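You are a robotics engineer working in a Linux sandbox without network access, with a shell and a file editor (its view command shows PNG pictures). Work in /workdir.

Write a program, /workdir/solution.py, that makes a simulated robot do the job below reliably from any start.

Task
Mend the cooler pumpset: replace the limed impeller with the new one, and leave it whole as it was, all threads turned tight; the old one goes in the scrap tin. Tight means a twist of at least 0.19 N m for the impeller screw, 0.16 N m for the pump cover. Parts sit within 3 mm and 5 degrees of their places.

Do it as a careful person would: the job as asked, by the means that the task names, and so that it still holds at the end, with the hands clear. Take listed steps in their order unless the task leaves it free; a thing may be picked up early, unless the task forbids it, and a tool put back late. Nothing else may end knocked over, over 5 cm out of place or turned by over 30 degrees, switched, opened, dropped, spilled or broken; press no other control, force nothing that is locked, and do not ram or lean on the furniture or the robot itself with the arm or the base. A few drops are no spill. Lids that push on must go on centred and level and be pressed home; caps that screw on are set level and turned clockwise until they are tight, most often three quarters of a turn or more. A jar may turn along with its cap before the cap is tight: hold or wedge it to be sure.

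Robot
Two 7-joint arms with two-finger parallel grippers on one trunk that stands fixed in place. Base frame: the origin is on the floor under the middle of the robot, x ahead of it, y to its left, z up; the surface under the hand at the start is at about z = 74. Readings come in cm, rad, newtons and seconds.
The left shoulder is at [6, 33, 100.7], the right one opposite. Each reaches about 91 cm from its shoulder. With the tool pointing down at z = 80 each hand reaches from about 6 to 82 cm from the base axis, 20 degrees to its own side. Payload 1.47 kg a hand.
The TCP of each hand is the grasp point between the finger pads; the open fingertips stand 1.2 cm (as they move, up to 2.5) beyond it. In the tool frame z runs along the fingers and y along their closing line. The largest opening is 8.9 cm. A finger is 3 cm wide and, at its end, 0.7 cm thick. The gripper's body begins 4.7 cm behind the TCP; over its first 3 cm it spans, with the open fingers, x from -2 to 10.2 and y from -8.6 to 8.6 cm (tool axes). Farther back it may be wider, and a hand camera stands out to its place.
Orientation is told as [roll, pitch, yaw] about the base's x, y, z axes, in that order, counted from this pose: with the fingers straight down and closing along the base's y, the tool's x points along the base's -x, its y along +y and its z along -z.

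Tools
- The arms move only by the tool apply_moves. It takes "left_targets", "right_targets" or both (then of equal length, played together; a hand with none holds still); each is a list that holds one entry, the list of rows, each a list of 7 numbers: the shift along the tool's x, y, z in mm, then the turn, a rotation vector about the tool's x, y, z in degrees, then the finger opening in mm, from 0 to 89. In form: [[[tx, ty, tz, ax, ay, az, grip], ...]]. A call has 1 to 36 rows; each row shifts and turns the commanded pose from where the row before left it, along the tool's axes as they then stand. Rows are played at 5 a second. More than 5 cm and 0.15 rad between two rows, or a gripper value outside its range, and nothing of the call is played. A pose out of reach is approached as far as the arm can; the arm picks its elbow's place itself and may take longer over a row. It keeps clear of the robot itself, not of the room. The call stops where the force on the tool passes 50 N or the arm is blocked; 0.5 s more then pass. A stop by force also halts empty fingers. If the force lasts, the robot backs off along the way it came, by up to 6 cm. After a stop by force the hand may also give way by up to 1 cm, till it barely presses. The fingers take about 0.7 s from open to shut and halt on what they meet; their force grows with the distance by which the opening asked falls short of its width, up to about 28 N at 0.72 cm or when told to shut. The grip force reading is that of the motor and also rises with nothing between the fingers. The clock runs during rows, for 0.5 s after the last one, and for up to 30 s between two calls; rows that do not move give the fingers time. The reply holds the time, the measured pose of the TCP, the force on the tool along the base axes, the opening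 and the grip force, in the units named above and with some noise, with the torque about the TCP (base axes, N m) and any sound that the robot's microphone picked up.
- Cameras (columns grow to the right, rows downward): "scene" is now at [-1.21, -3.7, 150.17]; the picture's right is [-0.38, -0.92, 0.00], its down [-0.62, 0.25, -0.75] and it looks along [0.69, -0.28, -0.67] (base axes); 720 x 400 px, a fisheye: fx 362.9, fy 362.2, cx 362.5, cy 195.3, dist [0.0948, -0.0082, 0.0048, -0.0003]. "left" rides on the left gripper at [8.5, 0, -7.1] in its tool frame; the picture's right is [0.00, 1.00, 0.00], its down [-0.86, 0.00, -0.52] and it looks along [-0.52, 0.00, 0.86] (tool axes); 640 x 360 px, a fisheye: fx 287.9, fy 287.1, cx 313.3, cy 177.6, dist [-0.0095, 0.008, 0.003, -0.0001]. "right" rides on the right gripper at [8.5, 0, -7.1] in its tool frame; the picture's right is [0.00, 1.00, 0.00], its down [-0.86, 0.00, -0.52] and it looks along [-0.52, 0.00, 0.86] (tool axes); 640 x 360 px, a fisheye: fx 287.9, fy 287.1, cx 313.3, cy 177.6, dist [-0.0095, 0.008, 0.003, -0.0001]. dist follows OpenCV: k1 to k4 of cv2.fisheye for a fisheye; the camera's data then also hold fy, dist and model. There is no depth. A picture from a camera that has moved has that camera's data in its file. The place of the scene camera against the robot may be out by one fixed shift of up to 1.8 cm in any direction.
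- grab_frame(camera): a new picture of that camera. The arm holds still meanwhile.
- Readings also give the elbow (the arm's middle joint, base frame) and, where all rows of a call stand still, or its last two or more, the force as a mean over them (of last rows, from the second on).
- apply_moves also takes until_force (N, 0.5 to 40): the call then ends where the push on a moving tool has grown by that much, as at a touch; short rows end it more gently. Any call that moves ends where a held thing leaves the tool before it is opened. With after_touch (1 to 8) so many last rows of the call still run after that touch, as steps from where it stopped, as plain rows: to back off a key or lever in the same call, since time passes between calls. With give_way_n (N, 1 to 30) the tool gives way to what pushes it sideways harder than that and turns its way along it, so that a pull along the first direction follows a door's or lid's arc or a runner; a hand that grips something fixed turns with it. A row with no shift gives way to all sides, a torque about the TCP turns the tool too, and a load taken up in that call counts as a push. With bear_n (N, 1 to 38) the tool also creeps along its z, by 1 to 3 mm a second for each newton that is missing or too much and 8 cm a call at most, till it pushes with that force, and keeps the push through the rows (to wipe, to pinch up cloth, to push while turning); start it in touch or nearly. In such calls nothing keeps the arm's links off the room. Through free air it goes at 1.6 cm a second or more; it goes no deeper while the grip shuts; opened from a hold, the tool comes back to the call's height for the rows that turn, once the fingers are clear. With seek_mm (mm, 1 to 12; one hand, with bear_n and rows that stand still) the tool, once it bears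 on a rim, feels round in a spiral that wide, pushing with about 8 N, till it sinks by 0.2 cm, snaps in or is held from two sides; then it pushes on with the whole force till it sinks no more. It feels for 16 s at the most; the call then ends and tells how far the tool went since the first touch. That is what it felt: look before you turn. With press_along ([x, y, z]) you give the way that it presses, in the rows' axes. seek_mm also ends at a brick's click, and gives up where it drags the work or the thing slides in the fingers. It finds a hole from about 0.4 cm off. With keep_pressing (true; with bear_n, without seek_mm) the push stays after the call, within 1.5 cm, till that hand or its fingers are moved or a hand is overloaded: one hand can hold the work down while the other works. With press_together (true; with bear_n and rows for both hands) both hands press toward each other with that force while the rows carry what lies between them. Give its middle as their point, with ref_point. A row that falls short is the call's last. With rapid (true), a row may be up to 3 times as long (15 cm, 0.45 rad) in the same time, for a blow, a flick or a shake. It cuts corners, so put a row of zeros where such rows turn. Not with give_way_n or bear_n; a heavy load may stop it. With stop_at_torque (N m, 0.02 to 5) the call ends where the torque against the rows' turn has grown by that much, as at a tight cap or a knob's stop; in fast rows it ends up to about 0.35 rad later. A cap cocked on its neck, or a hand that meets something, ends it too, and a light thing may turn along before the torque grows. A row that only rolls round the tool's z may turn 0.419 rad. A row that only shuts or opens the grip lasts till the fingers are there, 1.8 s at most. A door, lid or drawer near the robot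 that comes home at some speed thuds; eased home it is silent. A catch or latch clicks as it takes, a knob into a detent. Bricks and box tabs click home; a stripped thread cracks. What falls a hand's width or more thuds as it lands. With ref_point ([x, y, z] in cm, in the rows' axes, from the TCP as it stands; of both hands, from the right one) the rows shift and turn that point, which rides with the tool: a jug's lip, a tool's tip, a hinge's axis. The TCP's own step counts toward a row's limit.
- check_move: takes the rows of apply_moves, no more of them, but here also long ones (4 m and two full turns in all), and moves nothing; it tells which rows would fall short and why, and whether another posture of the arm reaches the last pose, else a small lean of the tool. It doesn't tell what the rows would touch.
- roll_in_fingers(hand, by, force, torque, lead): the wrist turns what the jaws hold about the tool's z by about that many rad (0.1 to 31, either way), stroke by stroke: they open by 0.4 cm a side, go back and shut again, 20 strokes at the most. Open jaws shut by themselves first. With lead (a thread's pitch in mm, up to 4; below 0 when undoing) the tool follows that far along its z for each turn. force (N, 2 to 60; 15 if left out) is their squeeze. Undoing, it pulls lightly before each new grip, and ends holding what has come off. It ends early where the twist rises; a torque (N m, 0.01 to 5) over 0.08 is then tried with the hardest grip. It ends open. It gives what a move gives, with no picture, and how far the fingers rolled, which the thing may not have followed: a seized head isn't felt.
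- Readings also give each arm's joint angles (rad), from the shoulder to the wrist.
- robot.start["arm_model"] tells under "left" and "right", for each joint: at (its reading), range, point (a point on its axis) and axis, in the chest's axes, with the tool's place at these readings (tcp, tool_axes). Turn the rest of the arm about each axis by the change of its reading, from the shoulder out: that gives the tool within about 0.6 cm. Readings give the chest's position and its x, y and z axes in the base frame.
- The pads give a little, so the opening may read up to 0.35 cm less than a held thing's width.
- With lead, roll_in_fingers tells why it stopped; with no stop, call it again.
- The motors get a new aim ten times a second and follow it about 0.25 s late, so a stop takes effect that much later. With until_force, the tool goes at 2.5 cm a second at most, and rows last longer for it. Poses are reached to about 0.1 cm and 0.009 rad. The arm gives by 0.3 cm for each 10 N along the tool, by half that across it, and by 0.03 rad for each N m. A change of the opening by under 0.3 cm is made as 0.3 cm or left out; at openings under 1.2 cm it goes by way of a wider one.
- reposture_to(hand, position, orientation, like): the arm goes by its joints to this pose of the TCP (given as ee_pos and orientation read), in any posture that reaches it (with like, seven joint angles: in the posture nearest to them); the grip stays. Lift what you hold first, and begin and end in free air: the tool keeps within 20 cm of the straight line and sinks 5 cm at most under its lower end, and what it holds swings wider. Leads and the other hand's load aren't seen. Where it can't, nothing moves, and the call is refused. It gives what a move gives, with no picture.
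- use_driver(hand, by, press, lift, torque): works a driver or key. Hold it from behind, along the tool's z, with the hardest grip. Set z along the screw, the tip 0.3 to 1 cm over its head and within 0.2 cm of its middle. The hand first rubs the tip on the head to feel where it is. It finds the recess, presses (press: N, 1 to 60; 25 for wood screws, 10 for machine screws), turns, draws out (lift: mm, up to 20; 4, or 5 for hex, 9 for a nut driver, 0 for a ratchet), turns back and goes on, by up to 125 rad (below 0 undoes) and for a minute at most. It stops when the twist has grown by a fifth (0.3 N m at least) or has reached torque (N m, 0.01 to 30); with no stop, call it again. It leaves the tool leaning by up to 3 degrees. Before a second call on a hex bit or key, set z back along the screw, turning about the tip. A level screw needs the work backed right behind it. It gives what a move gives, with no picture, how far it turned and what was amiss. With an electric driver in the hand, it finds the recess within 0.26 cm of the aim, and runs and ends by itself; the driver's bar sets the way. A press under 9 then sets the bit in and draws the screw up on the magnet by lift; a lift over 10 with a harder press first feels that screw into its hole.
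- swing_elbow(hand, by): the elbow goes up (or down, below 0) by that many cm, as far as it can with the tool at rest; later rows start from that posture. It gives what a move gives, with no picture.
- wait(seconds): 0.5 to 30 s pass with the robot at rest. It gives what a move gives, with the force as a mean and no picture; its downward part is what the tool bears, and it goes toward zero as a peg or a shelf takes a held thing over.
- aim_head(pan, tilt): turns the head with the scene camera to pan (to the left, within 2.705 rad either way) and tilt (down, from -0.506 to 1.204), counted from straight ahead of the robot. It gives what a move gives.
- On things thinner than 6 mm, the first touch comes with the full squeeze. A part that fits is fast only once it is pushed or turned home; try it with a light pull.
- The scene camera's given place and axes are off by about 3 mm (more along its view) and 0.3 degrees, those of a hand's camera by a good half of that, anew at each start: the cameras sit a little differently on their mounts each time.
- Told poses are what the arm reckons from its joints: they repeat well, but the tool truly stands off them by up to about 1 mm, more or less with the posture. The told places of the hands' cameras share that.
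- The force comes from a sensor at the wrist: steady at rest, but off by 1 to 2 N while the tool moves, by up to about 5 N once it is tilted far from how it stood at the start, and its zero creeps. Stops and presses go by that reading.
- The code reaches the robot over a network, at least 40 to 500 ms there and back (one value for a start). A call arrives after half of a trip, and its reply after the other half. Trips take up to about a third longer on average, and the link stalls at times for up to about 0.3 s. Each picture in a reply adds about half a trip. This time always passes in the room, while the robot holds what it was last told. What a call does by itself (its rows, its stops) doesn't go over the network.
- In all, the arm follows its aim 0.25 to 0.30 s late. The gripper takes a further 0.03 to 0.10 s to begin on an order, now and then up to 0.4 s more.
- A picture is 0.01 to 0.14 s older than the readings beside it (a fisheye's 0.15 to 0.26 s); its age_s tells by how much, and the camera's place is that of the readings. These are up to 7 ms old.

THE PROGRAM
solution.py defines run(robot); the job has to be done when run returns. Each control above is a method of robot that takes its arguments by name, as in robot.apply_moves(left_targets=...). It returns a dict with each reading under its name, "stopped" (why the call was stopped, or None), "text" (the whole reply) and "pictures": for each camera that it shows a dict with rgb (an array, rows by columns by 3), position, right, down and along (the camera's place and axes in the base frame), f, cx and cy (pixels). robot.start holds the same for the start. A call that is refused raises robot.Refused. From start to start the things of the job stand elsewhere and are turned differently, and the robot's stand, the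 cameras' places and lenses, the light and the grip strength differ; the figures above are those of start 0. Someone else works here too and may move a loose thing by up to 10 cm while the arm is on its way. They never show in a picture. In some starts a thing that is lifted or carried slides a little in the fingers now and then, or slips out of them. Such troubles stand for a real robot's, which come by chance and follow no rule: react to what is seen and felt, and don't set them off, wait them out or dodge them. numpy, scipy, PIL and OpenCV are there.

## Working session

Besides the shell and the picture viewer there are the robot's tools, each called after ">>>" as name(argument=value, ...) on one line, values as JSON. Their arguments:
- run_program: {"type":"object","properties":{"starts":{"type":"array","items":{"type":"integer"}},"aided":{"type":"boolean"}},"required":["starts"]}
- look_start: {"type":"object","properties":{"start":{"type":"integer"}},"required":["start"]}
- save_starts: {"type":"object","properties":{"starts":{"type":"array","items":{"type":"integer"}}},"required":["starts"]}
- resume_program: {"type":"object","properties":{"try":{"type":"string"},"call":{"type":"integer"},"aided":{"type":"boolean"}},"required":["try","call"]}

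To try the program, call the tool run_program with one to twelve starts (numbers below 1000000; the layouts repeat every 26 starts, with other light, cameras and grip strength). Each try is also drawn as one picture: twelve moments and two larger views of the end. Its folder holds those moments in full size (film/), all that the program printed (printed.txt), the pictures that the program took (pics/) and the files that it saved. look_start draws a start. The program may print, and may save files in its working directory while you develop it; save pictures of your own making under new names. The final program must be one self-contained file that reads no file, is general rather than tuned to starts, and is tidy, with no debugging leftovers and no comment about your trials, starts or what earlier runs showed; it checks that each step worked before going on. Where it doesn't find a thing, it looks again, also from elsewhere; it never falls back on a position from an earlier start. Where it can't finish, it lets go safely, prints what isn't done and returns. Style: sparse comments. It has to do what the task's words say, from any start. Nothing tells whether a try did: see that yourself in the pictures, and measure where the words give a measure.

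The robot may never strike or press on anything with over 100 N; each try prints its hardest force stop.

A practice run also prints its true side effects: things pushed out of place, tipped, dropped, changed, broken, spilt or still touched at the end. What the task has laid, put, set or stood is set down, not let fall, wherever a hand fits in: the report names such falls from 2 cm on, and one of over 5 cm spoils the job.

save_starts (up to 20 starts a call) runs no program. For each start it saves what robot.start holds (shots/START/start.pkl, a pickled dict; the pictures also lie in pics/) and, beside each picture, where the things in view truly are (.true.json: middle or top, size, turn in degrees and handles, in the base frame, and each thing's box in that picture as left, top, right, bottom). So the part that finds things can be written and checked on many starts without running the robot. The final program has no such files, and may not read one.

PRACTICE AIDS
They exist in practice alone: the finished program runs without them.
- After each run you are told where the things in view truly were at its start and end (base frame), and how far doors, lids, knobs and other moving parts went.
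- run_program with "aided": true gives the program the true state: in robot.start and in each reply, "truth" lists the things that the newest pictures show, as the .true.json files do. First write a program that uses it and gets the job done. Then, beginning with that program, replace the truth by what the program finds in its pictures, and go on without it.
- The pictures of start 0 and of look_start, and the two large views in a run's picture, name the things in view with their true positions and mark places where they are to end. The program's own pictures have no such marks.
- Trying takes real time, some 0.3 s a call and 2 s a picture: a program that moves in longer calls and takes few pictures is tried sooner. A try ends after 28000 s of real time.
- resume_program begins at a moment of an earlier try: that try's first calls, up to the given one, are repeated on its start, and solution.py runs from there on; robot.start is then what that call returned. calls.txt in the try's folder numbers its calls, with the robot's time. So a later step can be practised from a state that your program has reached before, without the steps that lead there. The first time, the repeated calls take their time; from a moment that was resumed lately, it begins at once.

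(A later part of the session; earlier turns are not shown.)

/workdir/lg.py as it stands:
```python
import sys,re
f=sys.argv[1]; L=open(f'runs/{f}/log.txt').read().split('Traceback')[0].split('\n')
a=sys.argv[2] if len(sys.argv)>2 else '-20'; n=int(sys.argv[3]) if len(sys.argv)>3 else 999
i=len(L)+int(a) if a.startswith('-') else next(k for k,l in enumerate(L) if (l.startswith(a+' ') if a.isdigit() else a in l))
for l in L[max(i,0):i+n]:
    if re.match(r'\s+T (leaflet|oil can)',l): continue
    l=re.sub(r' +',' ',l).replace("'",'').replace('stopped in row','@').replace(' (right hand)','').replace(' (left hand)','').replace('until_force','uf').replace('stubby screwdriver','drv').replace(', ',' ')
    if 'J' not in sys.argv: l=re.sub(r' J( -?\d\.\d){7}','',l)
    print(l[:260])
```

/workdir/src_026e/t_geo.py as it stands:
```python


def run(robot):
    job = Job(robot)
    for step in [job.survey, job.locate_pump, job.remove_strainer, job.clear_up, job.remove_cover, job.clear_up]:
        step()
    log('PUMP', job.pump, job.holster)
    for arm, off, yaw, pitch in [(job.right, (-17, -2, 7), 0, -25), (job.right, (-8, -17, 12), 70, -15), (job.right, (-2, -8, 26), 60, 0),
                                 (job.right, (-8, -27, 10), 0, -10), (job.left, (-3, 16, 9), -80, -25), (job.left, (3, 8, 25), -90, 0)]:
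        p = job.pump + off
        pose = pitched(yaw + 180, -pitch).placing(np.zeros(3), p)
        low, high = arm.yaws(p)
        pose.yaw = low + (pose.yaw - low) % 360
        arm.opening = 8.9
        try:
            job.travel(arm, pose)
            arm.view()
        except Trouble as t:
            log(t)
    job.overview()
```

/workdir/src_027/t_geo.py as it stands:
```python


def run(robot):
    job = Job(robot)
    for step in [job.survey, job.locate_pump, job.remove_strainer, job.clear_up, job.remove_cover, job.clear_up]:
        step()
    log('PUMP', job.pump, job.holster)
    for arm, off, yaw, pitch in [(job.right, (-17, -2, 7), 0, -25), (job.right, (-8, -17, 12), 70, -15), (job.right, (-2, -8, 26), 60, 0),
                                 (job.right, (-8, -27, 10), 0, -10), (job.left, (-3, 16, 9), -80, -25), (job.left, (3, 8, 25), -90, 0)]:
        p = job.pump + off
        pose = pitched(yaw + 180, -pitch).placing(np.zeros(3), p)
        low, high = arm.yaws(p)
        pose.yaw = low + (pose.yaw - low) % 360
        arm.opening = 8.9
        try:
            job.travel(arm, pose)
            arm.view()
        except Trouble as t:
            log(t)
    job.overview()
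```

```bash
cd /workdir && cat src/e_job.py; cat src/z_dev.py; cat src/t_geo.py
```

```text
class Job(Handling):
    """The steps of the repair. Each may leave a part in the hand, and each can be begun again after trouble."""

    def over_seat(self, part, height=0.0, below_top_yaw=0.0):
        yaw = self.worker.yaws(self.pump)[1] - below_top_yaw
        return Pose(self.seat(part) + (part.grip + height) * UP, yaw)

    def hover(self, part, below_top_yaw):
        self.worker.opening = part.width + 1.6
        self.travel(self.worker, self.over_seat(part, part.height - part.grip + 4.4, below_top_yaw))

    def feel_top(self, part):
        """How far the part stands proud of its seat, felt with the shut fingertips."""
        arm = self.worker
        pose = Pose(self.seat(part) + (part.height + 2.44) * UP, arm.aim.yaw)
        arm.go(pose.raised(1.0), None, 0.0, step=2.0)
        proud = arm.lower(pose, force=2.0, step=0.12, past=0.8, short=part.rest + 0.2)
        arm.go(pose.raised(proud + 0.6))
        log('top', part.name, proud)
        if not -0.35 < proud < part.rest + 0.3:
            raise part.lose(self.seat(part) + part.middle * UP, f'the {part.name} does not sit on the pump')
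        return proud

    def pinch(self, arm, pose):
        """Sets the fingertips down on the screw's flange and shuts them on its low head."""
        gap = arm.lower(pose, force=2.0, step=0.08, past=0.35, short=0.3)
        if arm.go(arm.aim.raised(-0.05), 0.0, empty=True):
            arm.go(0.0)
        return gap

    def regrip(self, part, height, below_top_yaw):
        """Takes a new hold of a part on the pump; returns how high it stands."""
        arm, pose = self.worker, self.over_seat(part, height, below_top_yaw)
        if part is self.screw:
            lifted = replace(arm.aim, p=pose.p + 0.3 * UP)
            arm.go(1.35, lifted, replace(lifted, yaw=pose.yaw), None)
            height += self.pinch(arm, pose)
            log('screw height', height)
            return height
        moves = [part.width + 1.2, replace(arm.aim, yaw=pose.yaw)]
        if arm.z > pose.p[2] + 0.6:
            arm.go(*moves)
            moves = []
            if arm.lower(pose, force=5.0, step=0.5) > 0.4:
                raise part.lose(self.seat(part) + part.middle * UP, f'the fingers met something above the {part.name}')
        self.shut(arm, part, *moves, pose, None)
        return height

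    def stroke(self, part, angle, **options):
        """Turns the gripped part along its thread, clockwise if the angle is positive."""
        arm, start = self.worker, self.worker.aim
        goal = replace(start.raised(-part.thread * angle / 360), yaw=start.yaw - angle)
        stopped = arm.go(goal, empty=True, **options)
        return start.yaw - arm.pose.yaw, stopped

    def is_free(self, part):
        """Whether the gripped part follows a light pull."""
        arm = self.worker
        if not arm.holds(part.width):
            return False
        arm.go(arm.aim.raised(0.22), None, None, empty=True)
        if arm.read('force')[2] < -2.2 or not arm.holds(part.width):
            return False
        return not arm.go(arm.aim.raised(0.3), step=0.1, until_force=2.5) and arm.holds(part.width)

    def unscrew(self, part):
        """Turns the part back with the fingers; returns whether it came free."""
        self.hover(part, 300)
        height = max(self.feel_top(part), 0)
        for count in range(12):
            height = self.regrip(part, height, 300)
            if count >= 3 and height < 0.15:
                break
            turned = -self.stroke(part, -300)[0] * self.worker.holds(part.width)
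            height = min(height + turned / 360 * part.thread, part.rest)
            if height > 0.8 * part.rest and self.is_free(part):
                return True
        return False

    def lift_off(self, part, force):
        arm = self.worker
        self.hold(arm, part, arm.aim)
        clear = arm.within_reach(self.over_seat(part, part.entry + 0.2, arm.yaws(self.pump)[1] - arm.aim.yaw))
        if all(arm.go(clear, step=0.3, until_force=force) for _ in range(3)):
            part.state = 'fitted'
            raise Trouble(f'the {part.name} does not come off')
        self.put_away(arm)

    def insert(self, part):
        """Lowers the held part onto the pump, as far as it goes by itself."""
        arm, pose = self.worker, self.over_seat(part, part.rest)
        self.travel(arm, pose.raised(part.entry - part.rest + 1.5), step=3.0)
        gap = arm.lower(pose, force=2.5, step=0.08 * part.entry, past=0.9)
        log('insert', part.name, gap)
        if gap > 0.25:
            arm.go(None, None, None, bear_n=5, seek_mm=4)
            gap = arm.z - pose.p[2]
            log('seek', gap)
        if gap > 0.3:
            raise part.lose(None, f'the {part.name} does not go into its place')
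        part.state = 'fitted'

    def set_on(self, part):
        """Ends with the part resting on the pump and the fingers round it."""
        if part.state == 'fitted':
            self.hover(part, 0)
            self.regrip(part, part.rest, 0)
            return
        if self.plan_grip(self.worker, part, 90)[0] > 3.2:
            self.shift(part)
        self.take(self.worker, part)
        self.insert(part)

    def drive(self, angle, **options):
        """Works the screwdriver on the screw; returns whether it turned so far or, with a torque, came tight."""
        arm, part = self.right, self.driver
        self.take(arm, part)
        if arm.width > 3.27:
            self.flats += 90
            self.let_go(arm, self.holster)
            self.take(arm, part)
        self.holster = arm.aim.beyond(part.grip)
        arm.go(arm.within_reach(arm.aim.raised(part.entry + 0.7)), step=1.0)
        recess = self.seat(self.screw) + (self.screw.height - 0.2) * UP
        for short in (0.0, 0.15, 0.0, 0.25):
            aim = recess - short * heading(arm.bearing(recess))
            pose = arm.within_reach(Pose(aim + part.grip * UP, arm.yaws(aim)[1]), 63.3)
            over = [pose.placing((part.grip + height) * UP, aim) for height in (3.4, 0.85)]
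            self.travel(arm, over[0], step=3.0)
            early = arm.lower(over[1], force=3.0, step=0.4, short=0.15)
            if early > 1.0:
                raise Trouble('the screwdriver has slid in the fingers')
            arm.go(pose.placing((part.grip + 0.85 + (early + 0.6) * (early > 0.15)) * UP, aim), None, None)
            reply = self.link.call('use_driver', hand=arm.name, by=np.radians(angle), press=10, lift=4, **options)
            arm.resync()
            arm.check_load()
            why = reply['stopped'] or ''
            log('tip', arm.pose.beyond(part.grip) - self.seat(self.screw))
            if apart(arm.pose.beyond(part.grip), recess) < 0.45:
                if 'twist' in why or 'torque' in why if options else not why:
                    return True
        return False

    def survey(self):
        views = self.overview()
        wanted = {self.strainer: TABLE + self.strainer.seat, self.driver: TABLE + 0.76, self.new: TABLE, self.tin: TABLE}
        for part, z in wanted.items():
            at, score = part.fit(views, BENCH, z)
            log('survey', part.name, at, score)
            if score > 0.3:
                part.at = at
        for part in wanted:
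            if part.at is None:
                raise Trouble(f'the {part.name} is not to be seen')
        self.pump = self.strainer.at - self.strainer.seat * UP
        self.holster = self.driver.at
        self.worker = self.left if self.pump[1] > 2.0 else self.right

    def locate_pump(self):
        arm, part = self.worker, self.strainer
        part.at, arm.opening = self.seat(part), part.width + 2.6
        self.travel(arm, self.over_seat(part, 3.5, 90))
        self.sight(arm, part)
        self.pump = part.at - part.seat * UP
        self.pump[2] += self.feel_top(part)
        for _ in range(3):
            pose = self.over_seat(part, 0, 90)
            arm.go(part.width + 2.0, replace(arm.aim, yaw=pose.yaw))
            if arm.lower(pose, force=5.0, step=0.5) > 0.4:
                raise Trouble('the fingers met something above the strainer')
            self.pump[:2] = self.centre(arm, part, pose).p[:2]
            log('pump', self.pump)
            if apart(self.pump, pose.p) < 0.2:
                break

    def remove_strainer(self):
        if self.strainer.state == 'fitted':
            if apart(self.worker.aim.p, self.pump) > 0.5 or self.worker.opening == 0:
                self.hover(self.strainer, 0)
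            self.regrip(self.strainer, 0, 0)
            self.lift_off(self.strainer, 40)

    def remove_cover(self):
        if self.cover.state == 'fitted':
            if not self.unscrew(self.cover):
                raise Trouble('the cover does not come undone')
            self.lift_off(self.cover, 10)

    def loosen_screw(self):
        if not self.drive(-140):
            raise Trouble('the screwdriver does not turn the screw')

    def remove_impeller(self):
        """The screw is undone with the fingers, and then rides off loose in the impeller's bore."""
        arm, part = self.worker, self.old
        if part.state != 'fitted':
            return
        self.record()
        if self.screw.state == 'lost':
            self.hover(part, 0)
        elif self.unscrew(self.screw):
            arm.lower(replace(self.over_seat(self.screw, self.screw.rest), yaw=arm.aim.yaw), force=2.0, step=0.08, past=0.1)
        else:
            arm.release()
            self.loosen_screw()
            raise Trouble('the screw was still too tight for the fingers')
        self.regrip(part, 0, 0)
        self.screw.state, self.screw.at = 'riding', None
        self.lift_off(part, 10)

    def fit_impeller(self):
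        self.set_on(self.new)
        self.worker.release()
        if self.feel_top(self.new) > 0.15:
            raise self.new.lose(self.seat(self.new), 'the new impeller stands proud')

    def pick_screw(self):
        arm, part = self.worker, self.screw
        if self.plan_grip(arm, self.old, 90)[0] > 3.2:
            self.shift(self.old)
        for _ in range(4):
            pose, stood = self.plan_grip(arm, self.old, 90)[1], self.old.at
            if pose is None:
                raise Trouble('the screw is out of reach')
            arm.opening = 2.2
            self.travel(arm, pose.raised(6.0))
            if self.sight(arm, self.old):
                break
        if apart(stood, self.old.at) < 0.3:
            self.old.at = stood
        pose = replace(pose, p=self.hole(part) + part.grip * UP)
        arm.go(pose.raised(1.5), step=2.0)
        arm.lower(pose.raised(0.08), force=3.0, step=0.3)
        pose.yaw += 90
        arm.go(0.9, 2.2, replace(arm.aim, yaw=pose.yaw), 0.9, 1.35, pose.raised(0.25), None)
        self.pinch(arm, pose)
        if arm.width < 0.3:
            raise part.lose(part.at, 'the screw is no longer in the limed impeller')
        if not arm.holds(part.width):
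            raise Trouble('the fingers missed the screw')
        self.hold(arm, part, pose)

    def fit_screw(self):
        arm, part = self.worker, self.screw
        if part.state == 'lost':
            self.old.at = self.old.fit(self.look_round(self.old), around(self.old.at, 12.0), TABLE)[0]
            self.retrieve(part)
        if part.state == 'fitted':
            self.hover(part, 0)
            height = self.regrip(part, max(self.feel_top(part), 0), 0)
        else:
            self.pick_screw()
            try:
                arm.go(arm.aim.raised(1.8), step=0.5)
                self.insert(part)
            except Trouble:
                # A screw that slips over a bore is felt for there first.
                for state, place in (('riding', self.old.at), ('fitted', self.pump)):
                    if not arm.load and apart(part.at, place) < 4.0:
                        part.state = state
                raise
            arm.go(arm.aim.raised(-0.05))
            arm.load, height = None, part.rest
        for _ in range(10):
            turned, stopped = self.stroke(part, 300, stop_at_torque=0.08)
            height = max(height - part.thread * turned / 360, 0)
            if stopped and height < 0.1:
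                break
            height = self.regrip(part, height, 0)
        arm.release()
        if self.feel_top(part) > 0.15:
            raise Trouble('the screw has not run in')

    def tighten_screw(self):
        if not self.drive(720, torque=0.38):
            raise Trouble('the screw did not come tight')

    def fit_cover(self):
        part = self.cover
        self.set_on(part)
        done = 0.0
        for _ in range(8):
            angle, pace = (217, 23.5) if done < 600 else (140, 4.0)
            turned, tight = self.stroke(part, angle, roll=pace, stop_at_torque=0.28)
            done += turned
            if tight:
                break
            self.regrip(part, max(part.rest - part.thread * done / 360, 0), 0)
        log('cover', done)
        self.worker.release()
        if self.feel_top(part) > 0.12 or not tight:
            self.remove_cover()
            raise Trouble('the cover did not run down tight')

    def fit_strainer(self):
        arm, part = self.worker, self.strainer
        self.set_on(part)
        arm.go(arm.aim.raised(-3.4), step=0.15, until_force=36)
        arm.resync()
        if self.is_free(part):
            raise Trouble('the strainer has not snapped on')
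        arm.release()
        if self.feel_top(part) > 0.12:
            raise Trouble('the strainer stands proud')

    def scrap_old(self):
        part = self.old
        arm = min(self.arms, key=lambda one: apart(one.shoulder, self.tin.at))
        if self.plan_grip(arm, part, 0)[0] > 3.2 and apart(part.at, self.tin.at) > 7:
            self.shift(part)
        self.take(arm, part, centred=False)
        for _ in range(4):
            self.travel(arm, self.plan_put(arm, self.tin.at).raised(9.0), step=3.0)
            if self.sight(arm, self.tin):
                break
        self.put(arm, self.tin.at + 0.4 * UP)
        self.travel(arm, Pose(part.at + 13 * UP, arm.aim.yaw))
        self.sight(arm, self.tin)
        self.sight(arm, part)
        if apart(part.at, self.tin.at) > 4.0:
            raise Trouble('the limed impeller is not in the tin')

    def stand_back(self):
        self.empty_hands()
        for arm in self.arms:
            self.park(arm)


def run(robot):
    job = Job(robot)
    steps = [job.survey, job.locate_pump, job.remove_strainer, job.remove_cover, job.loosen_screw,
             job.remove_impeller, job.fit_impeller, job.fit_screw, job.tighten_screw, job.fit_cover,
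             job.fit_strainer, job.scrap_old, job.stand_back]
    failures = 0
    while steps and failures < 10:
        try:
            job.clear_up()
            log('STEP', steps[0].__name__)
            steps[0]()
            steps, failures = steps[1:], 0
            job.left.mishaps, job.right.mishaps = [], []
        except Trouble as trouble:
            print(f'Trouble: {trouble}.')
            log('TROUBLE', trouble)
            failures += 1
    if steps:
        print('Not done:', ', '.join(step.__name__.replace('_', ' ') for step in steps))
        if job.holster is not None:
            with suppress(Trouble):
                job.stand_back()


# ---------------- development wrapper ----------------
import traceback
_f = open('log.txt', 'w')
_print = print
def _p(*a):
    _print(*a, file=_f, flush=True)
np.set_printoptions(precision=2, suppress=True)
_state = {'n': 0, 'clock': 0, 'seen': {}}

def log(*a):
    _p('   >>', *[round(v, 2) if isinstance(v, float) else v for v in a])

class _Spy:
    def __init__(s, robot):
        s.r = robot; s.start = robot.start; s.Refused = robot.Refused; s.rel = {}; s.last = robot.start; s.h = 'right'
    def __getattr__(s, name):
        f = getattr(s.r, name)
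        def g(**kw):
            rep = f(**kw)
            _state['n'] += 1
            h = kw.get('hand') or ('left' if 'left_targets' in kw else 'right' if 'right_targets' in kw else s.h)
            s.h = h
            opts = {k: (round(float(v), 2) if isinstance(v, float) else v) for k, v in kw.items() if not k.endswith('_targets') and k not in ('hand', 'position', 'orientation', 'like')}
            if 'left_ee_pos' in rep:
                s.last = rep
                n = len(kw.get(h + '_targets', [[]])[0])
                ex = [l for l in rep['text'].split('\n') if l and not l.startswith(('left_', 'right_', 'chest', 'head', 'clock', 'stopped: stopped in', 'stopped in', 'left joints allow', 'right joints allow'))]
                st = (rep['stopped'] or '').replace('the force on the tool changed by as much as was asked', 'TOUCH').split('; the commanded')[0]
                _p(_state['n'], 't%.1f' % rep['clock'], h[0].upper(), name if name != 'apply_moves' else 'r%d' % n, opts or '', rep[h + '_ee_pos'],
                      np.round(np.degrees(rep[h + '_orientation']), 1), 'F', rep[h + '_force'], 'Tz', rep[h + '_torque'][2], 'w', rep[h + '_grip_width'], 'J', ' '.join('%.1f' % v for v in rep[h + '_joint angles']), st, *ex)
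            else:
                _p(_state['n'], name, opts)
            p = np.array(s.last[h + '_ee_pos']); R = Rotation.from_euler('xyz', s.last[h + '_orientation']).as_matrix() * [-1, 1, -1]
            for t in rep.get('truth', []) or []:
                if 'centre' not in t: continue
                c = np.array(t['centre']); key = (tuple(t['centre']), t.get('tilt'))
                if _state['seen'].get(t['name']) != key:
                    _state['seen'][t['name']] = key
                    rel = (c - p) @ R
                    _p('        T', t['name'], t['centre'], 'tilt', t.get('tilt'), 'yaw', t['yaw'], ('rel %s' % rel) if np.linalg.norm(rel) < 8 else '')
            return rep
        return g

_run = run
def run(robot):
    try:
        _run(_Spy(robot))
    except Exception:
        _p(traceback.format_exc())
        print(traceback.format_exc().splitlines()[-1])
        for c in ('left', 'right', 'scene'): robot.grab_frame(camera=c)


def run(robot):
    link = Link(robot); L, R = Arm(link, 'left'), Arm(link, 'right')
    show = lambda t: print(t, {k: link.last[k] for k in ('right_ee_pos', 'right_orientation', 'right_force', 'right_torque', 'right_elbow', 'right_joint angles')})
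    show('start'); link.picture('right')
    link.call('aim_head', pan=0.0, tilt=0.8); link.picture('scene')
    for p, yaw, pitch in (((60, 28, 96), 100, -40), ((76, 24, 96), 75, -40)):
        pose = pitched(yaw, pitch); pose.p = np.array(p, float)
        with suppress(Trouble):
            L.go(L.within_reach(pose), None, None)
        link.picture('left')
    link.call('wait', seconds=1); show('wait')
    for k in range(4):
        r = link.call('apply_moves', right_targets=[[[0, 0, -1, 0, 0, 0, 0]]]); show(r['stopped'])
    link.picture('left')
```

```bash
cd /workdir && cat src/a_vision.py
```

```text
"""Replace the impeller of the cooler pumpset. Lengths are in cm, angles in degrees."""
from contextlib import suppress
from dataclasses import dataclass, field, replace
from itertools import product

import cv2
import numpy as np
from scipy.spatial.transform import Rotation

TABLE = 74.0
UP = np.array([0.0, 0.0, 1.0])
BENCH = ((28.0, 84.0), (-58.0, 58.0))


class Trouble(Exception):
    pass


def unit(v):
    return v / (np.linalg.norm(v, axis=-1, keepdims=True) + 1e-9)


def apart(a, b):
    return float(np.hypot(a[0] - b[0], a[1] - b[1]))


def heading(angle):
    return np.array([np.cos(np.radians(angle)), np.sin(np.radians(angle)), 0.0])


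def circle(count):
    return np.array([heading(angle) for angle in np.linspace(0, 360, count, endpoint=False)])


def spokes(axis, count):
    across = unit(np.cross(axis, [0.6, 0.7, 0.01]))
    return circle(count) @ np.array([across, np.cross(axis, across), axis])


def ramp(v, zero, one):
    return np.clip((v - zero) / (one - zero), 0, 1)


def beyond_corner(a, b):
    return np.where((a > 0) & (b > 0), np.hypot(a, b), np.maximum(a, b))


def smooth(image, pixels):
    return cv2.GaussianBlur(image, (0, 0), pixels)


class View:
    """A fisheye picture with its colours taken relative to the grey bench."""

    def __init__(self, picture, hidden=()):
        self.cam = picture
        self.eye = np.array(picture['position'], float)
        self.axes = np.array([picture['right'], picture['down'], picture['along']], float)
        rgb = smooth(np.asarray(picture['rgb'], np.float32), 0.8)
        rows, cols = rgb.shape[:2]
        v, u = np.mgrid[:rows, :cols]
        self.seen = np.float32(np.hypot(u - picture['cx'], v - picture['cy']) < 1.07 * picture['f'])
        self.seen = self.without(hidden)
        bench = grid(BENCH, 2.0, TABLE)
        tones = self.sample(rgb, bench)[self.sample(self.seen, bench) > 0.9]
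        if len(tones) < 20:
            tones = rgb[self.seen > 0]
        level = tones.sum(1)
        self.rgb = rgb / np.median(tones[level >= 0.5 * np.percentile(level, 75)], 0)
        self.tone, self.masks = np.log(self.rgb.mean(2) + 0.05), {}

    def project(self, points):
        x, y, z = np.moveaxis((points - self.eye) @ self.axes.T, -1, 0)
        r = np.hypot(x, y) + 1e-9
        t = np.arctan2(r, z)
        d = t * np.polyval([*self.cam['dist'][::-1], 1.0], np.minimum(t * t, 2.5)) / r
        return np.stack([self.cam['cx'] + self.cam['f'] * d * x, self.cam['cy'] + self.cam['fy'] * d * y], -1)

    def sample(self, image, points):
        uv = np.float32(self.project(points)).reshape(-1, 2)
        padded = np.resize(uv, (len(uv) // 512 + 1, 512, 2))
        values = cv2.remap(image, padded, None, cv2.INTER_LINEAR).reshape(-1, *image.shape[2:])
        return values[:len(uv)].reshape(*points.shape[:-1], *image.shape[2:])

    def without(self, hulls):
        seen = self.seen.copy()
        for points in hulls:
            cv2.fillConvexPoly(seen, cv2.convexHull(np.int32(self.project(points))), 0)
        return seen

    def subtract(self, earlier, hulls):
        """Keeps only what has changed since an earlier view from the same place, outside the hulls."""
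        ground = grid(around(self.eye, 40), 4.0, TABLE)
        ground = ground[self.sample(self.seen, ground) > 0.9]
        warp = cv2.findHomography(earlier.project(ground), self.project(ground))[0]
        old, new = np.log(cv2.warpPerspective(earlier.rgb, warp, self.seen.shape[::-1]) + 0.05), np.log(self.rgb + 0.05)
        low, high, kept = cv2.erode(old, None), cv2.dilate(old, None), self.without(hulls)
        change = (new - np.clip(new, low, high)) * ramp(smooth(kept, 7), 0.7, 1.0)[..., None]
        self.tone = np.mean(change / (1 + 15 * smooth(high - low, 2.5)), 2)
        self.masks = {'grey': self.seen, 'beige': self.mask('beige') * ramp(smooth(abs(change).max(2), 1.5), 0.02, 0.06)}
        return self

    def blur(self, points):
        return np.linalg.norm(self.eye - points.mean(0)) / self.cam['f']

    def mask(self, colour):
        if colour not in self.masks:
            r, g, b = np.moveaxis(self.rgb + 0.02, -1, 0)
            rg, gb, rb = (r - g) / (r + g), (g - b) / (g + b), (r - b) / (r + b)
            level = (r + g + b) / 3
            terms = {
                'blue': [(rb, -0.12, -0.28), (gb, -0.04, -0.12)],
                'orange': [(rg, 0.17, 0.25), (gb, 0.17, 0.3)],
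                'red': [(rg, 0.18, 0.3), (gb, 0.24, 0.14)],
                'yellow': [(gb, 0.2, 0.3), (rg, 0.13, 0.09), (rg, -0.08, -0.02), (g, 0.4, 0.6)],
                'black': [(level, 0.58, 0.42), (abs(rb), 0.25, 0.15), (abs(rg), 0.2, 0.1)],
                'beige': [(rb, 0.035, 0.075), (rb, 0.32, 0.24), (rg, 0.14, 0.09)],
                'grey': [(abs(rb), 0.09, 0.05), (abs(rg), 0.07, 0.04), (level, 0.3, 0.45), (level, 2.0, 1.7)],
            }[colour]
            self.masks[colour] = np.float32(np.min([ramp(*term) for term in terms], 0))
        return self.masks[colour]

    def match(self, colour, rings, feet, slack, axes=UP):
        """How well a turned body with these (radius, height) rings fills its outline in this colour."""
        radii, heights = np.array(rings, float).T
        feet, axes = feet[:, None], np.broadcast_to(axes, feet.shape)[:, None]
        middle = feet + heights.mean() * axes
        sight = unit(middle - self.eye)
        across = unit(np.cross(sight, axes + 1e-4))
        angle = (np.arange(20)[:, None] + 0.5) * np.pi / 10
        normal = np.cos(angle) * across + np.sin(angle) * np.cross(across, sight)
        along = np.sum(normal * axes, -1, keepdims=True)
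        radial = normal - along * axes
        ring = np.argmax(heights * along + radii * np.linalg.norm(radial, axis=-1, keepdims=True), -1)[..., None]
        edge = feet + heights[ring] * axes + radii[ring] * unit(radial)
        points = np.stack([edge - slack * normal, 0.55 * edge + 0.45 * middle, edge + slack * normal])
        seen = self.sample(self.seen, points).min(0)
        inner, core, outer = self.sample(self.mask(colour), points)
        return np.sum(seen * (0.6 * inner + 0.4 * core - outer), 1) / np.maximum(seen.sum(1), 13)


def grid(area, step, z):
    x, y = np.meshgrid(*(np.arange(low, high + step / 2, step) for low, high in area))
    return np.stack([x.ravel(), y.ravel(), np.full(x.size, z)], -1)


def around(point, radius):
    return [(c - radius, c + radius) for c in point[:2]]


def within(points, centre, radius):
    return np.linalg.norm((points - centre)[:, :2], axis=1) < radius


def cube(area, step, low, high):
    return np.vstack([grid(area, step, z) for z in np.arange(low, high, step)])


@dataclass(eq=False)
class Part:
    """A turned body. Its heights count from its foot, that of its seat on the pump from the bench."""
    name: str
    outline: list  # convex, as rings of radius and height
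    look: tuple  # a colour and the rings that it fills
    middle: float = 0.0  # where it is gripped when it lies on its side
    width: float = 0.0  # between the fingers, when it is gripped from above
    grip: float = 0.0  # height of the TCP then
    seat: float = 0.0
    entry: float = 0.0  # how far it slides onto the pump
    rest: float = 0.0  # how much of that is thread
    thread: float = 0.0
    least: float = 0.45  # the score from which it counts as found
    state: str = 'laid'  # or 'fitted', 'held', 'riding', 'lost'
    at: np.ndarray = None

    def __post_init__(self):
        self.radius, self.height = map(float, np.max(self.outline, 0))
        widening, rise = np.diff(self.outline, axis=0).T
        self.rests = np.append([0, 180], np.degrees(np.arctan2(rise, widening)))

    def sink(self, upright):
        """How far the part reaches below its foot, by the upward component of its axis."""
        radii, heights = np.array(self.outline).T
        upright = np.clip(upright, -1, 1)[..., None]
        return np.max(radii * np.sqrt(1 - upright ** 2) - heights * upright, -1)

    def hull(self, foot, axis=UP):
        return np.vstack([foot + height * axis + radius * spokes(axis, 12) for radius, height in self.outline])

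    def lose(self, near, why):
        self.state, self.at = 'lost', near
        return Trouble(why)

    def fit(self, views, area, z):
        """The best place for the upright part in the area, and its score."""
        step = 0.25 * self.radius
        for slack in (1.1 * step, 0.6 * step, 0.4 * step):
            feet = grid(area, step, z)
            slack = max(slack, *(view.blur(feet) for view in views))
            scores = np.sort([view.match(*self.look, feet, slack) for view in views], 0)[-2:].mean(0)
            best = feet[np.argmax(scores)]
            area, step = around(best, step), step / 4
        return best, float(scores.max())

    def likeness(self, view, feet, slack, axes):
        return view.match(*self.look, feet, slack, axes)

    def locate(self, views, points, count):
        """Foot, axis and score of the part in any attitude about one of the points, as the best views show it."""
        colour, rings = self.look
        hits = np.sort([view.sample(view.mask(colour) * view.seen, points) for view in views], 0)[-min(count, 2)]
        if hits.max(initial=0) < 0.25:
            return None, None, 0.0
        random = np.random.default_rng(0)
        tilts, bearings = np.radians(random.choice(self.rests, 8000)), random.uniform(0, 2 * np.pi, 8000)
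        axes = np.column_stack([np.sin(tilts) * np.cos(bearings), np.sin(tilts) * np.sin(bearings), np.cos(tilts)])
        middles = random.choice(points[hits >= hits.max() / 2], 8000) + (self.middle - np.mean(rings, 0)[1]) * axes
        blur = max(view.blur(middles) for view in views)
        for spread in (0.4, 0.3, 0.2, 0.14, 0.1, 0.07, 0.05, 0.03, 0.02, 0.0):
            tilts = np.degrees(np.arccos(axes[:, 2]))
            rests = self.rests[abs(tilts[:, None] - self.rests).argmin(1)]
            aloft = middles[:, 2] - self.middle * axes[:, 2] - self.sink(axes[:, 2]) - TABLE
            resting = (aloft < 0.9) & (abs(tilts - rests) < 8)
            tilts = np.radians(np.where(resting, rests, tilts))[:, None]
            axes = np.sin(tilts) * unit(axes * [1, 1, 0]) + np.cos(tilts) * UP
            middles[:, 2] += np.maximum(-0.4 - aloft, 0)
            slack = max((0.06 + 0.5 * spread) * self.radius, blur)
            each = [self.likeness(view, middles - self.middle * axes, slack, axes) for view in views]
            scores = np.sort(each, 0)[-count:].mean(0) * np.where(resting, 1.0, 0.85)
            best = np.repeat(np.argsort(-scores)[:int(20 + 200 * spread)], 30)
            scatter = random.normal(size=(2, len(best), 3)) * spread * (np.arange(len(best)) % 30 > 0)[:, None]
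            middles, axes = middles[best] + 0.5 * self.radius * scatter[0], unit(axes[best] + 0.6 * scatter[1])
        foot, axis = middles[0] - self.middle * axes[0], axes[0]
        if aloft[best[0]] < 0.9:
            foot[2] = TABLE + self.sink(axis[2])
        return foot, axis, float(scores.max())


class Driver(Part):
    """Its ends are told apart by the yellow and black bands of its handle and by its black tip."""
    HANDLE = [(1.35, 4.25), (1.68, 6.8), (1.7, 8.4), (1.2, 9.2)]
    # Radius, height, the angle between the surface's normal and the axis, and a weight: yellow above zero.
    BANDS = np.array([(0.0, 0.6, 90, -1), (0.9, 4.25, 180, 1), (1.35, 4.6, 90, 1), (1.35, 5.4, 100, -1),
                      (1.65, 6.7, 90, -0.5), (1.68, 7.9, 90, -1), (1.55, 8.7, 65, 1), (0.9, 9.3, 0, 1)])

    def likeness(self, view, feet, slack, axes):
        yellow, black = view.mask('yellow'), view.mask('black')
        view.masks.setdefault('handle', np.minimum(yellow + black, 1))
        radii, heights, angles, weights = self.BANDS.T[..., None, None, None]
        to_eye = unit(view.eye - feet - self.middle * axes)
        across = unit(np.cross(to_eye, axes + 1e-4))
        ring = np.array([x * np.cross(axes, across) + y * across for x, y, _ in circle(10)])
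        points = feet + heights * axes + radii * ring
        normals = np.sin(np.radians(angles)) * ring + np.cos(np.radians(angles)) * axes
        shown = weights[..., 0] * ramp(np.sum(normals * to_eye, -1), 0.15, 0.7) * view.sample(view.seen, points)
        bands = np.sum(shown * view.sample(yellow - black, points), (0, 1)) / np.maximum(abs(shown).sum((0, 1)), 10)
        return (bands + view.match('handle', self.HANDLE, feet, slack, axes)) / 2


class Screw(Part):
    """Bright steel has no colour of its own: it shows as a speck on the bare bench, and its attitude by its edges."""
    LYING = 0.6  # about how high its middle is above what it lies on

    def locate(self, views, points, count):
        scores, ring = [], points + 2.4 * circle(12)[:, None]
        for view in views:
            pixel = view.blur(points)
            detail = smooth(view.tone, 0.12 / pixel) - smooth(view.tone, 0.6 / pixel)
            detail = np.sqrt(smooth(detail ** 2, 0.45 / pixel))
            busy = np.sort(view.sample(detail, ring), 0)[8]
            bare = np.minimum(view.sample(view.mask('grey'), ring).mean(0),
                              view.sample(smooth(view.mask('grey'), 0.7 / pixel), points) + 0.1)
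            speck = view.sample(detail * view.seen, points) / (3 * busy + 0.02)
            scores.append(speck * ramp(bare, 0.35, 0.65))
        scores = np.sqrt(np.sort(scores, 0)[-2:].prod(0))
        return points[np.argmax(scores)] - self.middle * UP, UP, float(scores.max())

    def edges(self, view, flange, axis):
        """Points and tangents of the flange, head and shank, as far as the flange does not hide them."""
        sight = unit(flange - view.eye)
        across, ring = unit(np.cross(sight, axis)), spokes(axis, 24)
        shank = [height * axis + side * across for height in np.linspace(-1.05, -0.1, 8) for side in (-0.18, 0.18)]
        points = np.vstack([0.8 * ring, 0.38 * ring[::2] + 0.34 * axis, shank])
        tangents = np.vstack([np.cross(axis, ring), np.cross(axis, ring[::2]), np.tile(axis, (16, 1))])
        behind = points @ axis / (sight @ axis)
        shown = (behind < 0.01) | (np.linalg.norm(points - behind[:, None] * sight, axis=1) > 0.8)
        return flange + points[shown], tangents[shown]

    def attitude(self, views):
        """Foot, axis and score of the resting attitude whose edges best follow the grain of the pictures."""
        shifts, grains, options = grid(around(np.zeros(2), 1.8), 0.1, 0.0), [], []
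        for view in views:
            tone = view.tone - smooth(view.tone, 1.5)
            slope = cv2.Sobel(tone, -1, 1, 0) + 1j * cv2.Sobel(tone, -1, 0, 1)
            grain = slope ** 2 / (abs(slope) + 1e-9) / (abs(slope) + 0.24) * cv2.erode(view.seen, None, iterations=4)
            grains.append(np.float32(np.dstack([grain.real, grain.imag])))
        for (tilt, weight), toward in product([(0, 0.09), (61, 0.125), (133, 0.1), (180, 0.1)], circle(36)):
            axis = np.array([toward, UP]).T @ heading(90 - tilt)[:2]
            flange, score = self.at + (self.sink(axis[2]) + self.middle * axis[2] - self.LYING) * UP, 0
            for view, grain in zip(views, grains):
                points, tangents = self.edges(view, flange, axis)
                pixels = view.project(points)
                runs = (view.project(points + 0.01 * tangents) - pixels) @ [1, 1j] * 100 * view.blur(points)
                normals = -runs ** 2 / (abs(runs) + 1e-9)
                moved = np.float32(pixels + (view.project(flange + shifts) - view.project(flange))[:, None])
                fits = (cv2.remap(grain, moved, None, cv2.INTER_LINEAR) @ [1, -1j] @ normals).real.reshape(37, 37)
                score += weight * (cv2.dilate(fits, None) + 0.2 * fits - 0.1 * abs(runs).sum())
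            # Once it leans on its head it rocks onto it at a touch.
            axis = unit(axis - 3 * UP * (tilt > 90))
            options.append((flange + shifts[score.argmax()] - self.middle * axis, axis, float(score.max())))
        return max(options, key=lambda option: option[2])


def make_parts():
    cage = [(3.45, 0.0), (3.45, 6.0), (1.4, 7.6)]
    cap = [(2.8, 0.0), (2.8, 2.0), (1.5, 3.8)]
    vanes = [(1.85, 0.0), (1.85, 0.3), (0.92, 2.8)]
    bolt = [(0.2, 0.0), (0.8, 1.12), (0.8, 1.2), (0.44, 1.6)]
    return (
        Part('strainer', cage, ('blue', cage), middle=3.5, width=2.8, grip=8.65, seat=13.5, entry=4.0,
             least=0.38, state='fitted'),
        Part('cover', cap, ('black', cap), middle=1.4, width=5.56, grip=2.7, seat=14.7, entry=2.0,
             rest=0.6, thread=0.3, state='fitted'),
        Part('limed impeller', vanes, ('beige', vanes), middle=1.0, width=1.87, grip=4.15, seat=14.9, entry=3.1,
             state='fitted'),
        Part('new impeller', vanes, ('orange', vanes), middle=1.0, width=1.82, grip=4.15, seat=14.9, entry=3.1,
             least=0.3),
        Screw('screw', bolt, (), middle=1.16, width=0.88, grip=3.68, seat=16.6, entry=1.4,
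              rest=0.5, thread=0.08, least=0.6, state='fitted'),
        Driver('screwdriver', [(0.72, 0.0), (1.87, 9.35)], ('yellow', Driver.HANDLE[2:]), middle=7.0, width=3.25,
               grip=7.19, entry=4.5),
        Part('scrap tin', [(7.0, 0.0), (8.0, 3.2)], ('red', [(5.8, 0.0), (6.2, 3.2)])),
    )


def tip_reach(opening):
    return float(np.interp(opening, [0, 1.5, 3.0, 6.0, 8.9], [2.44, 2.51, 2.5, 2.12, 1.22]))


def finger_hulls(opening):
    """Point sets in the tool frame whose hulls cover the fingers and their links."""
    tip, half = tip_reach(opening), opening / 2
    finger = [(half - 0.2, tip + 0.2), (half + 1.0, tip + 0.2), (half - 0.2, tip - 6.5), (half + 2.2, tip - 6.5)]
    link = [(half, tip - 5.0), (half + 3.2, tip - 5.0), (half + 4.2, tip - 8.0), (0.5, -7.0)]
    return [np.array([(x, side * y, z) for x in (-1.7, 1.7) for y, z in outline])
            for side in (-1, 1) for outline in (finger, link)]
```

```bash
cd /workdir && python3 lg.py 027_start364 343 16 J | cut -c1-330; ls runs/027_start364 runs/027_start364/pics | head -60
```

```text
343 grab_frame {camera: right}
 >> route right None 0 [ 74. -12. 90.] [77. -4. 86.] [91 91 93 94 94 94 94 94 94]
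344 t920.6 R r16 [77.03 -3.91 86.21] [ 0. 15.1 -157.7] F [0.2 0.4 0.3] Tz -0.02 w 8.88 J 0.4 1.0 0.1 0.8 -0.1 1.0 0.0 
345 grab_frame {camera: right}
 >> route right None 0 [77. -4. 86.] [69. 4. 95.] [96 96 96 96 96 96 96 96]
346 t925.1 R r17 [69.28 3.92 95.33] [ 14.7 2.4 -77.3] F [0.0 0.8 0.1] Tz -0.03 w 8.88 J 0.4 0.8 0.3 1.0 -0.3 1.1 -1.1 
347 grab_frame {camera: right}
 >> check screwdriver [76.34 -4.2 75.57] [71.4 -9.14 74.71] [0.7 0.7 0.12] 0.68
 >> across screwdriver 82.99 inf None None None
 >> shove screwdriver 82.99 0.19 Pose(p=array([73.33 -0.3  78.87]) yaw=np.float64(-157.5) tilt=array([ -7.  -12.12 0. ])) [ 1.53 -3.7 0. ]
 >> route right None 2 [69. 4. 95.] [73. -0. 87.] [95 98 98 98 98 93 93 93]
348 t935.2 R r18 [73.3 -0.26 86.75] [ 11.1 9.4 -156.6] F [0.6 0.5 -0.1] Tz -0.04 w 0.0 J 0.5 1.1 -0.0 0.6 -0.2 1.2 0.2 
349 t939.1 R r20 {uf: 3.0} [73.33 -0.32 81.11] [ 10.9 8.7 -156.7] F [0.5 1.3 0.0] Tz -0.06 w 0.0 J 0.5 1.2 -0.0 0.7 -0.2 1.1 0.2 @ 16: TOUCH
350 t940.4 R r6 {uf: 3.0} [73.17 -0.38 80.57] [ 11.3 7.1 -156.8] F [23.8 14.0 -8.1] Tz -0.24 w 0.0 J 0.5 1.2 -0.0 0.6 -0.2 1.2 0.2 @ 3: TOUCH
351 t943.5 R r8 [65.67 1.69 80.02] [ 1.1 -9.5 -117.7] F [1.3 3.1 -0.7] Tz -0.08 w 0.0 J 0.5 1.3 0.1 0.4 -0.2 1.6 -0.5 @ 1: the force on the tool passed its limit at 128 N (the readings are from after the stop) stops so far: 1 the hardest at 128 N
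 >> TROUBLE the right arm did not get where it should
runs/027_start364:
calls.txt
film
film.png
log.txt
pics
printed.txt
solution.py

runs/027_start364/pics:
000_left.json
000_left.png
000_right.json
000_right.png
000_scene.json
000_scene.png
005_scene.json
005_scene.png
006_left.json
006_left.png
007_right.json
007_right.png
015_right.json
015_right.png
062_right.json
062_right.png
072_right.json
072_right.png
074_right.json
074_right.png
077_right.json
077_right.png
079_right.json
079_right.png
081_right.json
081_right.png
084_right.json
084_right.png
086_right.json
086_right.png
096_right.json
096_right.png
108_right.json
108_right.png
110_right.json
110_right.png
112_right.json
112_right.png
115_right.json
115_right.png
117_right.json
117_right.png
119_right.json
119_right.png
127_right.json
127_right.png
129_right.json
129_right.png
131_right.json
131_right.png
```

```bash
cd /workdir && grep -n "def put_in_hole" -A24 src_025/d_hands.py; grep -n "def put_in_hole" -A24 src_021/d_hands.py; grep -n "def seek" -A16 src_025/*.py; python3 lg.py 027_start378 238 8 J | cut -c1-330
```

```text
204:    def put_in_hole(self, arm, foot):
205-        """Slides the load down a hole, feeling about for it if need be; returns whether it went in."""
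206-        part = arm.load.part
207-        pose = self.plan_put(arm, foot)
208-        self.travel(arm, pose.raised(part.entry + 2.5), step=3.0)
209-        for shift in (0, 0.6, -0.6, 1.2, -1.2) if part is self.driver else (0, 0.3, -0.3):
210-            trial = replace(pose, p=pose.p + shift * heading(pose.yaw))
211-            arm.go(arm.aim.raised(0.4 * bool(shift)), replace(trial, p=np.append(trial.p[:2], arm.aim.p[2] + 0.4)))
212-            gap = arm.lower(trial, force=1.3 * part.entry, step=0.07 * part.entry, past=0.6, short=0.3 * part.entry)
213-            if gap > 0.3 * part.entry and part is self.driver:
214-                arm.go(None, None, None, bear_n=5, seek_mm=5, press_along=(-UP @ trial.axes).tolist())
215-                gap = arm.lower(arm.aim.raised(pose.p[2] - arm.z), force=6.0, step=0.3, past=0.6, short=1.2)
216-            log('hole', part.name, shift, gap)
217-            if gap < 0.65 * part.entry:
218-                self.let_go(arm, foot)
219-                part.state, part.at = 'laid' if part is self.driver else 'riding', foot
220-                return True
221-        return False
222-
223-    def put_away(self, arm):
224-        part = arm.load.part
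225-        upright = self.rights(arm, arm.load)
226-        if part in (self.driver, self.screw):
227-            if upright and self.put_in_hole(arm, self.hole(part)):
228-                return
147:    def put_in_hole(self, arm, foot):
148-        """Slides the load down a hole, feeling about for it if need be; returns whether it went in."""
149-        part = arm.load.part
150-        pose = self.plan_put(arm, foot)
151-        self.travel(arm, pose.raised(part.entry + 1.5), step=3.0)
152-        for shift in (0, 0.6, -0.6, 1.2, -1.2):
153-            trial = replace(pose, p=pose.p + shift * heading(pose.yaw))
154-            arm.go(arm.aim.raised(0.4 * bool(shift)), replace(trial, p=np.append(trial.p[:2], arm.aim.p[2] + 0.4)))
155-            gap = arm.lower(trial, force=6.0, step=0.3, past=0.6, short=1.2)
156-            if gap > 0.3 * part.entry:
157-                arm.go(None, None, None, bear_n=5, seek_mm=5, press_along=(-UP @ trial.axes).tolist())
158-                gap = arm.lower(replace(arm.aim, p=np.append(arm.aim.p[:2], pose.p[2])), force=6.0, step=0.3, past=0.6, short=1.2)
159-            log('hole', part.name, shift, gap)
160-            if gap < 0.6 * part.entry:
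161-                self.let_go(arm, foot)
162-                part.state, part.at = 'laid' if part is self.driver else 'riding', foot
163-                return True
164-        return False
165-
166-    def put_away(self, arm):
167-        part = arm.load.part
168-        upright = self.rights(arm, part, arm.load.slant)
169-        if part in (self.driver, self.screw):
170-            hole = self.holster if part is self.driver else self.old.at + (part.seat - self.old.seat) * UP
171-            if upright and self.put_in_hole(arm, hole):
238 t468.0 R r2 [70.16 -31.97 87.66] [ 0.1 -11.8 93.4] F [-0.3 -0.7 -0.9] Tz 0.0 w 3.56 J -0.4 0.8 0.5 1.3 -0.1 1.2 1.6 
 T drv [69.9 -32.3 84.3] tilt 82 yaw -129.0 rel [0.99 0.27 3.23]
239 t470.0 R r36 {uf: 2.5} [70.16 -31.93 87.18] [ 0.1 -11.8 93.4] F [0.0 -0.6 0.2] Tz 0.01 w 3.56 J -0.4 0.8 0.5 1.3 -0.1 1.1 1.6 @ 7: TOUCH
 T drv [69.9 -32.2 83.8] tilt 82 yaw -129.0 rel [0.94 0.27 3.26]
240 t471.4 R r36 {uf: 2.5} [70.16 -31.93 87.18] [ 0.1 -11.8 93.4] F [-0.2 -0.5 0.2] Tz 0.01 w 3.56 J -0.4 0.8 0.5 1.3 -0.1 1.1 1.6 @ 4: TOUCH
 >> hole screwdriver [ 1.2 -0.44 0. ] 4.82
 >> route right screwdriver 1 [ 70. -32. 87.] [44. -0. 79.] [89 89 89 87 86 87 86 86 85 89 90 90 90 89 90 91 89 88 88 88 88 88]
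241 t479.5 R r36 [44.08 -0.23 88.59] [ -70.3 -0.9 -146.4] F [0.8 -4.6 2.5] Tz -0.28 w 3.56 J -0.7 1.1 1.2 2.0 0.2 1.0 -0.3 
```

```bash
cd /workdir && ls runs/027_start364/pics | tail -20; ls runs/027_start364/film; cat mont.py | head -30; cat runs/027_start364/printed.txt | tail -5
```

```text
529_right.json
529_right.png
534_right.json
534_right.png
536_right.json
536_right.png
538_right.json
538_right.png
546_right.json
546_right.png
548_right.json
548_right.png
550_right.json
550_right.png
552_right.json
552_right.png
554_right.json
554_right.png
557_right.json
557_right.png
00_0s.png
01_32s.png
02_85s.png
03_130s.png
04_209s.png
05_307s.png
06_476s.png
07_660s.png
08_835s.png
09_986s.png
10_1230s.png
11_1354s.png
import sys,cv2,numpy as np
# usage: mont.py out scale cols rot(0/1) files[:x0,y0,x1,y1]...
out,sc,cols,rot=sys.argv[1],float(sys.argv[2]),int(sys.argv[3]),int(sys.argv[4])
ims=[]
for a in sys.argv[5:]:
    f,_,c=a.partition(':')
    im=cv2.imread(f)
    if c:
        x0,y0,x1,y1=map(int,c.split(',')); im=im[y0:y1,x0:x1]
    if rot: im=im[::-1,::-1]
    im=cv2.resize(im,None,fx=sc,fy=sc,interpolation=cv2.INTER_CUBIC)
    cv2.putText(im,f.split('/')[-1][:-4],(4,14),0,0.5,(0,255,255),1)
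    ims.append(im)
h=max(i.shape[0] for i in ims); w=max(i.shape[1] for i in ims)
rows=-(-len(ims)//cols)
W=np.zeros((rows*h,cols*w,3),np.uint8)
for k,i in enumerate(ims): W[k//cols*h:k//cols*h+i.shape[0],k%cols*w:k%cols*w+i.shape[1]]=i
cv2.imwrite(out,W)
```

```bash
cd /workdir && P=runs/027_start364; ls $P/pics | grep png | sed -n '/34[0-9]/p;/35[0-9]/p'; python3 mont.py v/a.png 1 2 0 $P/pics/343_right.png $P/pics/345_right.png $P/pics/347_right.png $P/film/09_986s.png
```

```text
340_right.png
342_right.png
344_right.png
346_right.png
349_right.png
355_right.png
357_right.png
359_right.png[ WARN:0@0.015] global loadsave.cpp:275 findDecoder imread_('runs/027_start364/pics/343_right.png'): can't open/read file: check file path/integrity
Traceback (most recent call last):
  File "/workdir/mont.py", line 11, in <module>
    im=cv2.resize(im,None,fx=sc,fy=sc,interpolation=cv2.INTER_CUBIC)
cv2.error: OpenCV(4.12.0) /io/opencv/modules/imgproc/src/resize.cpp:4208: error: (-215:Assertion failed) !ssize.empty() in function 'resize'
```

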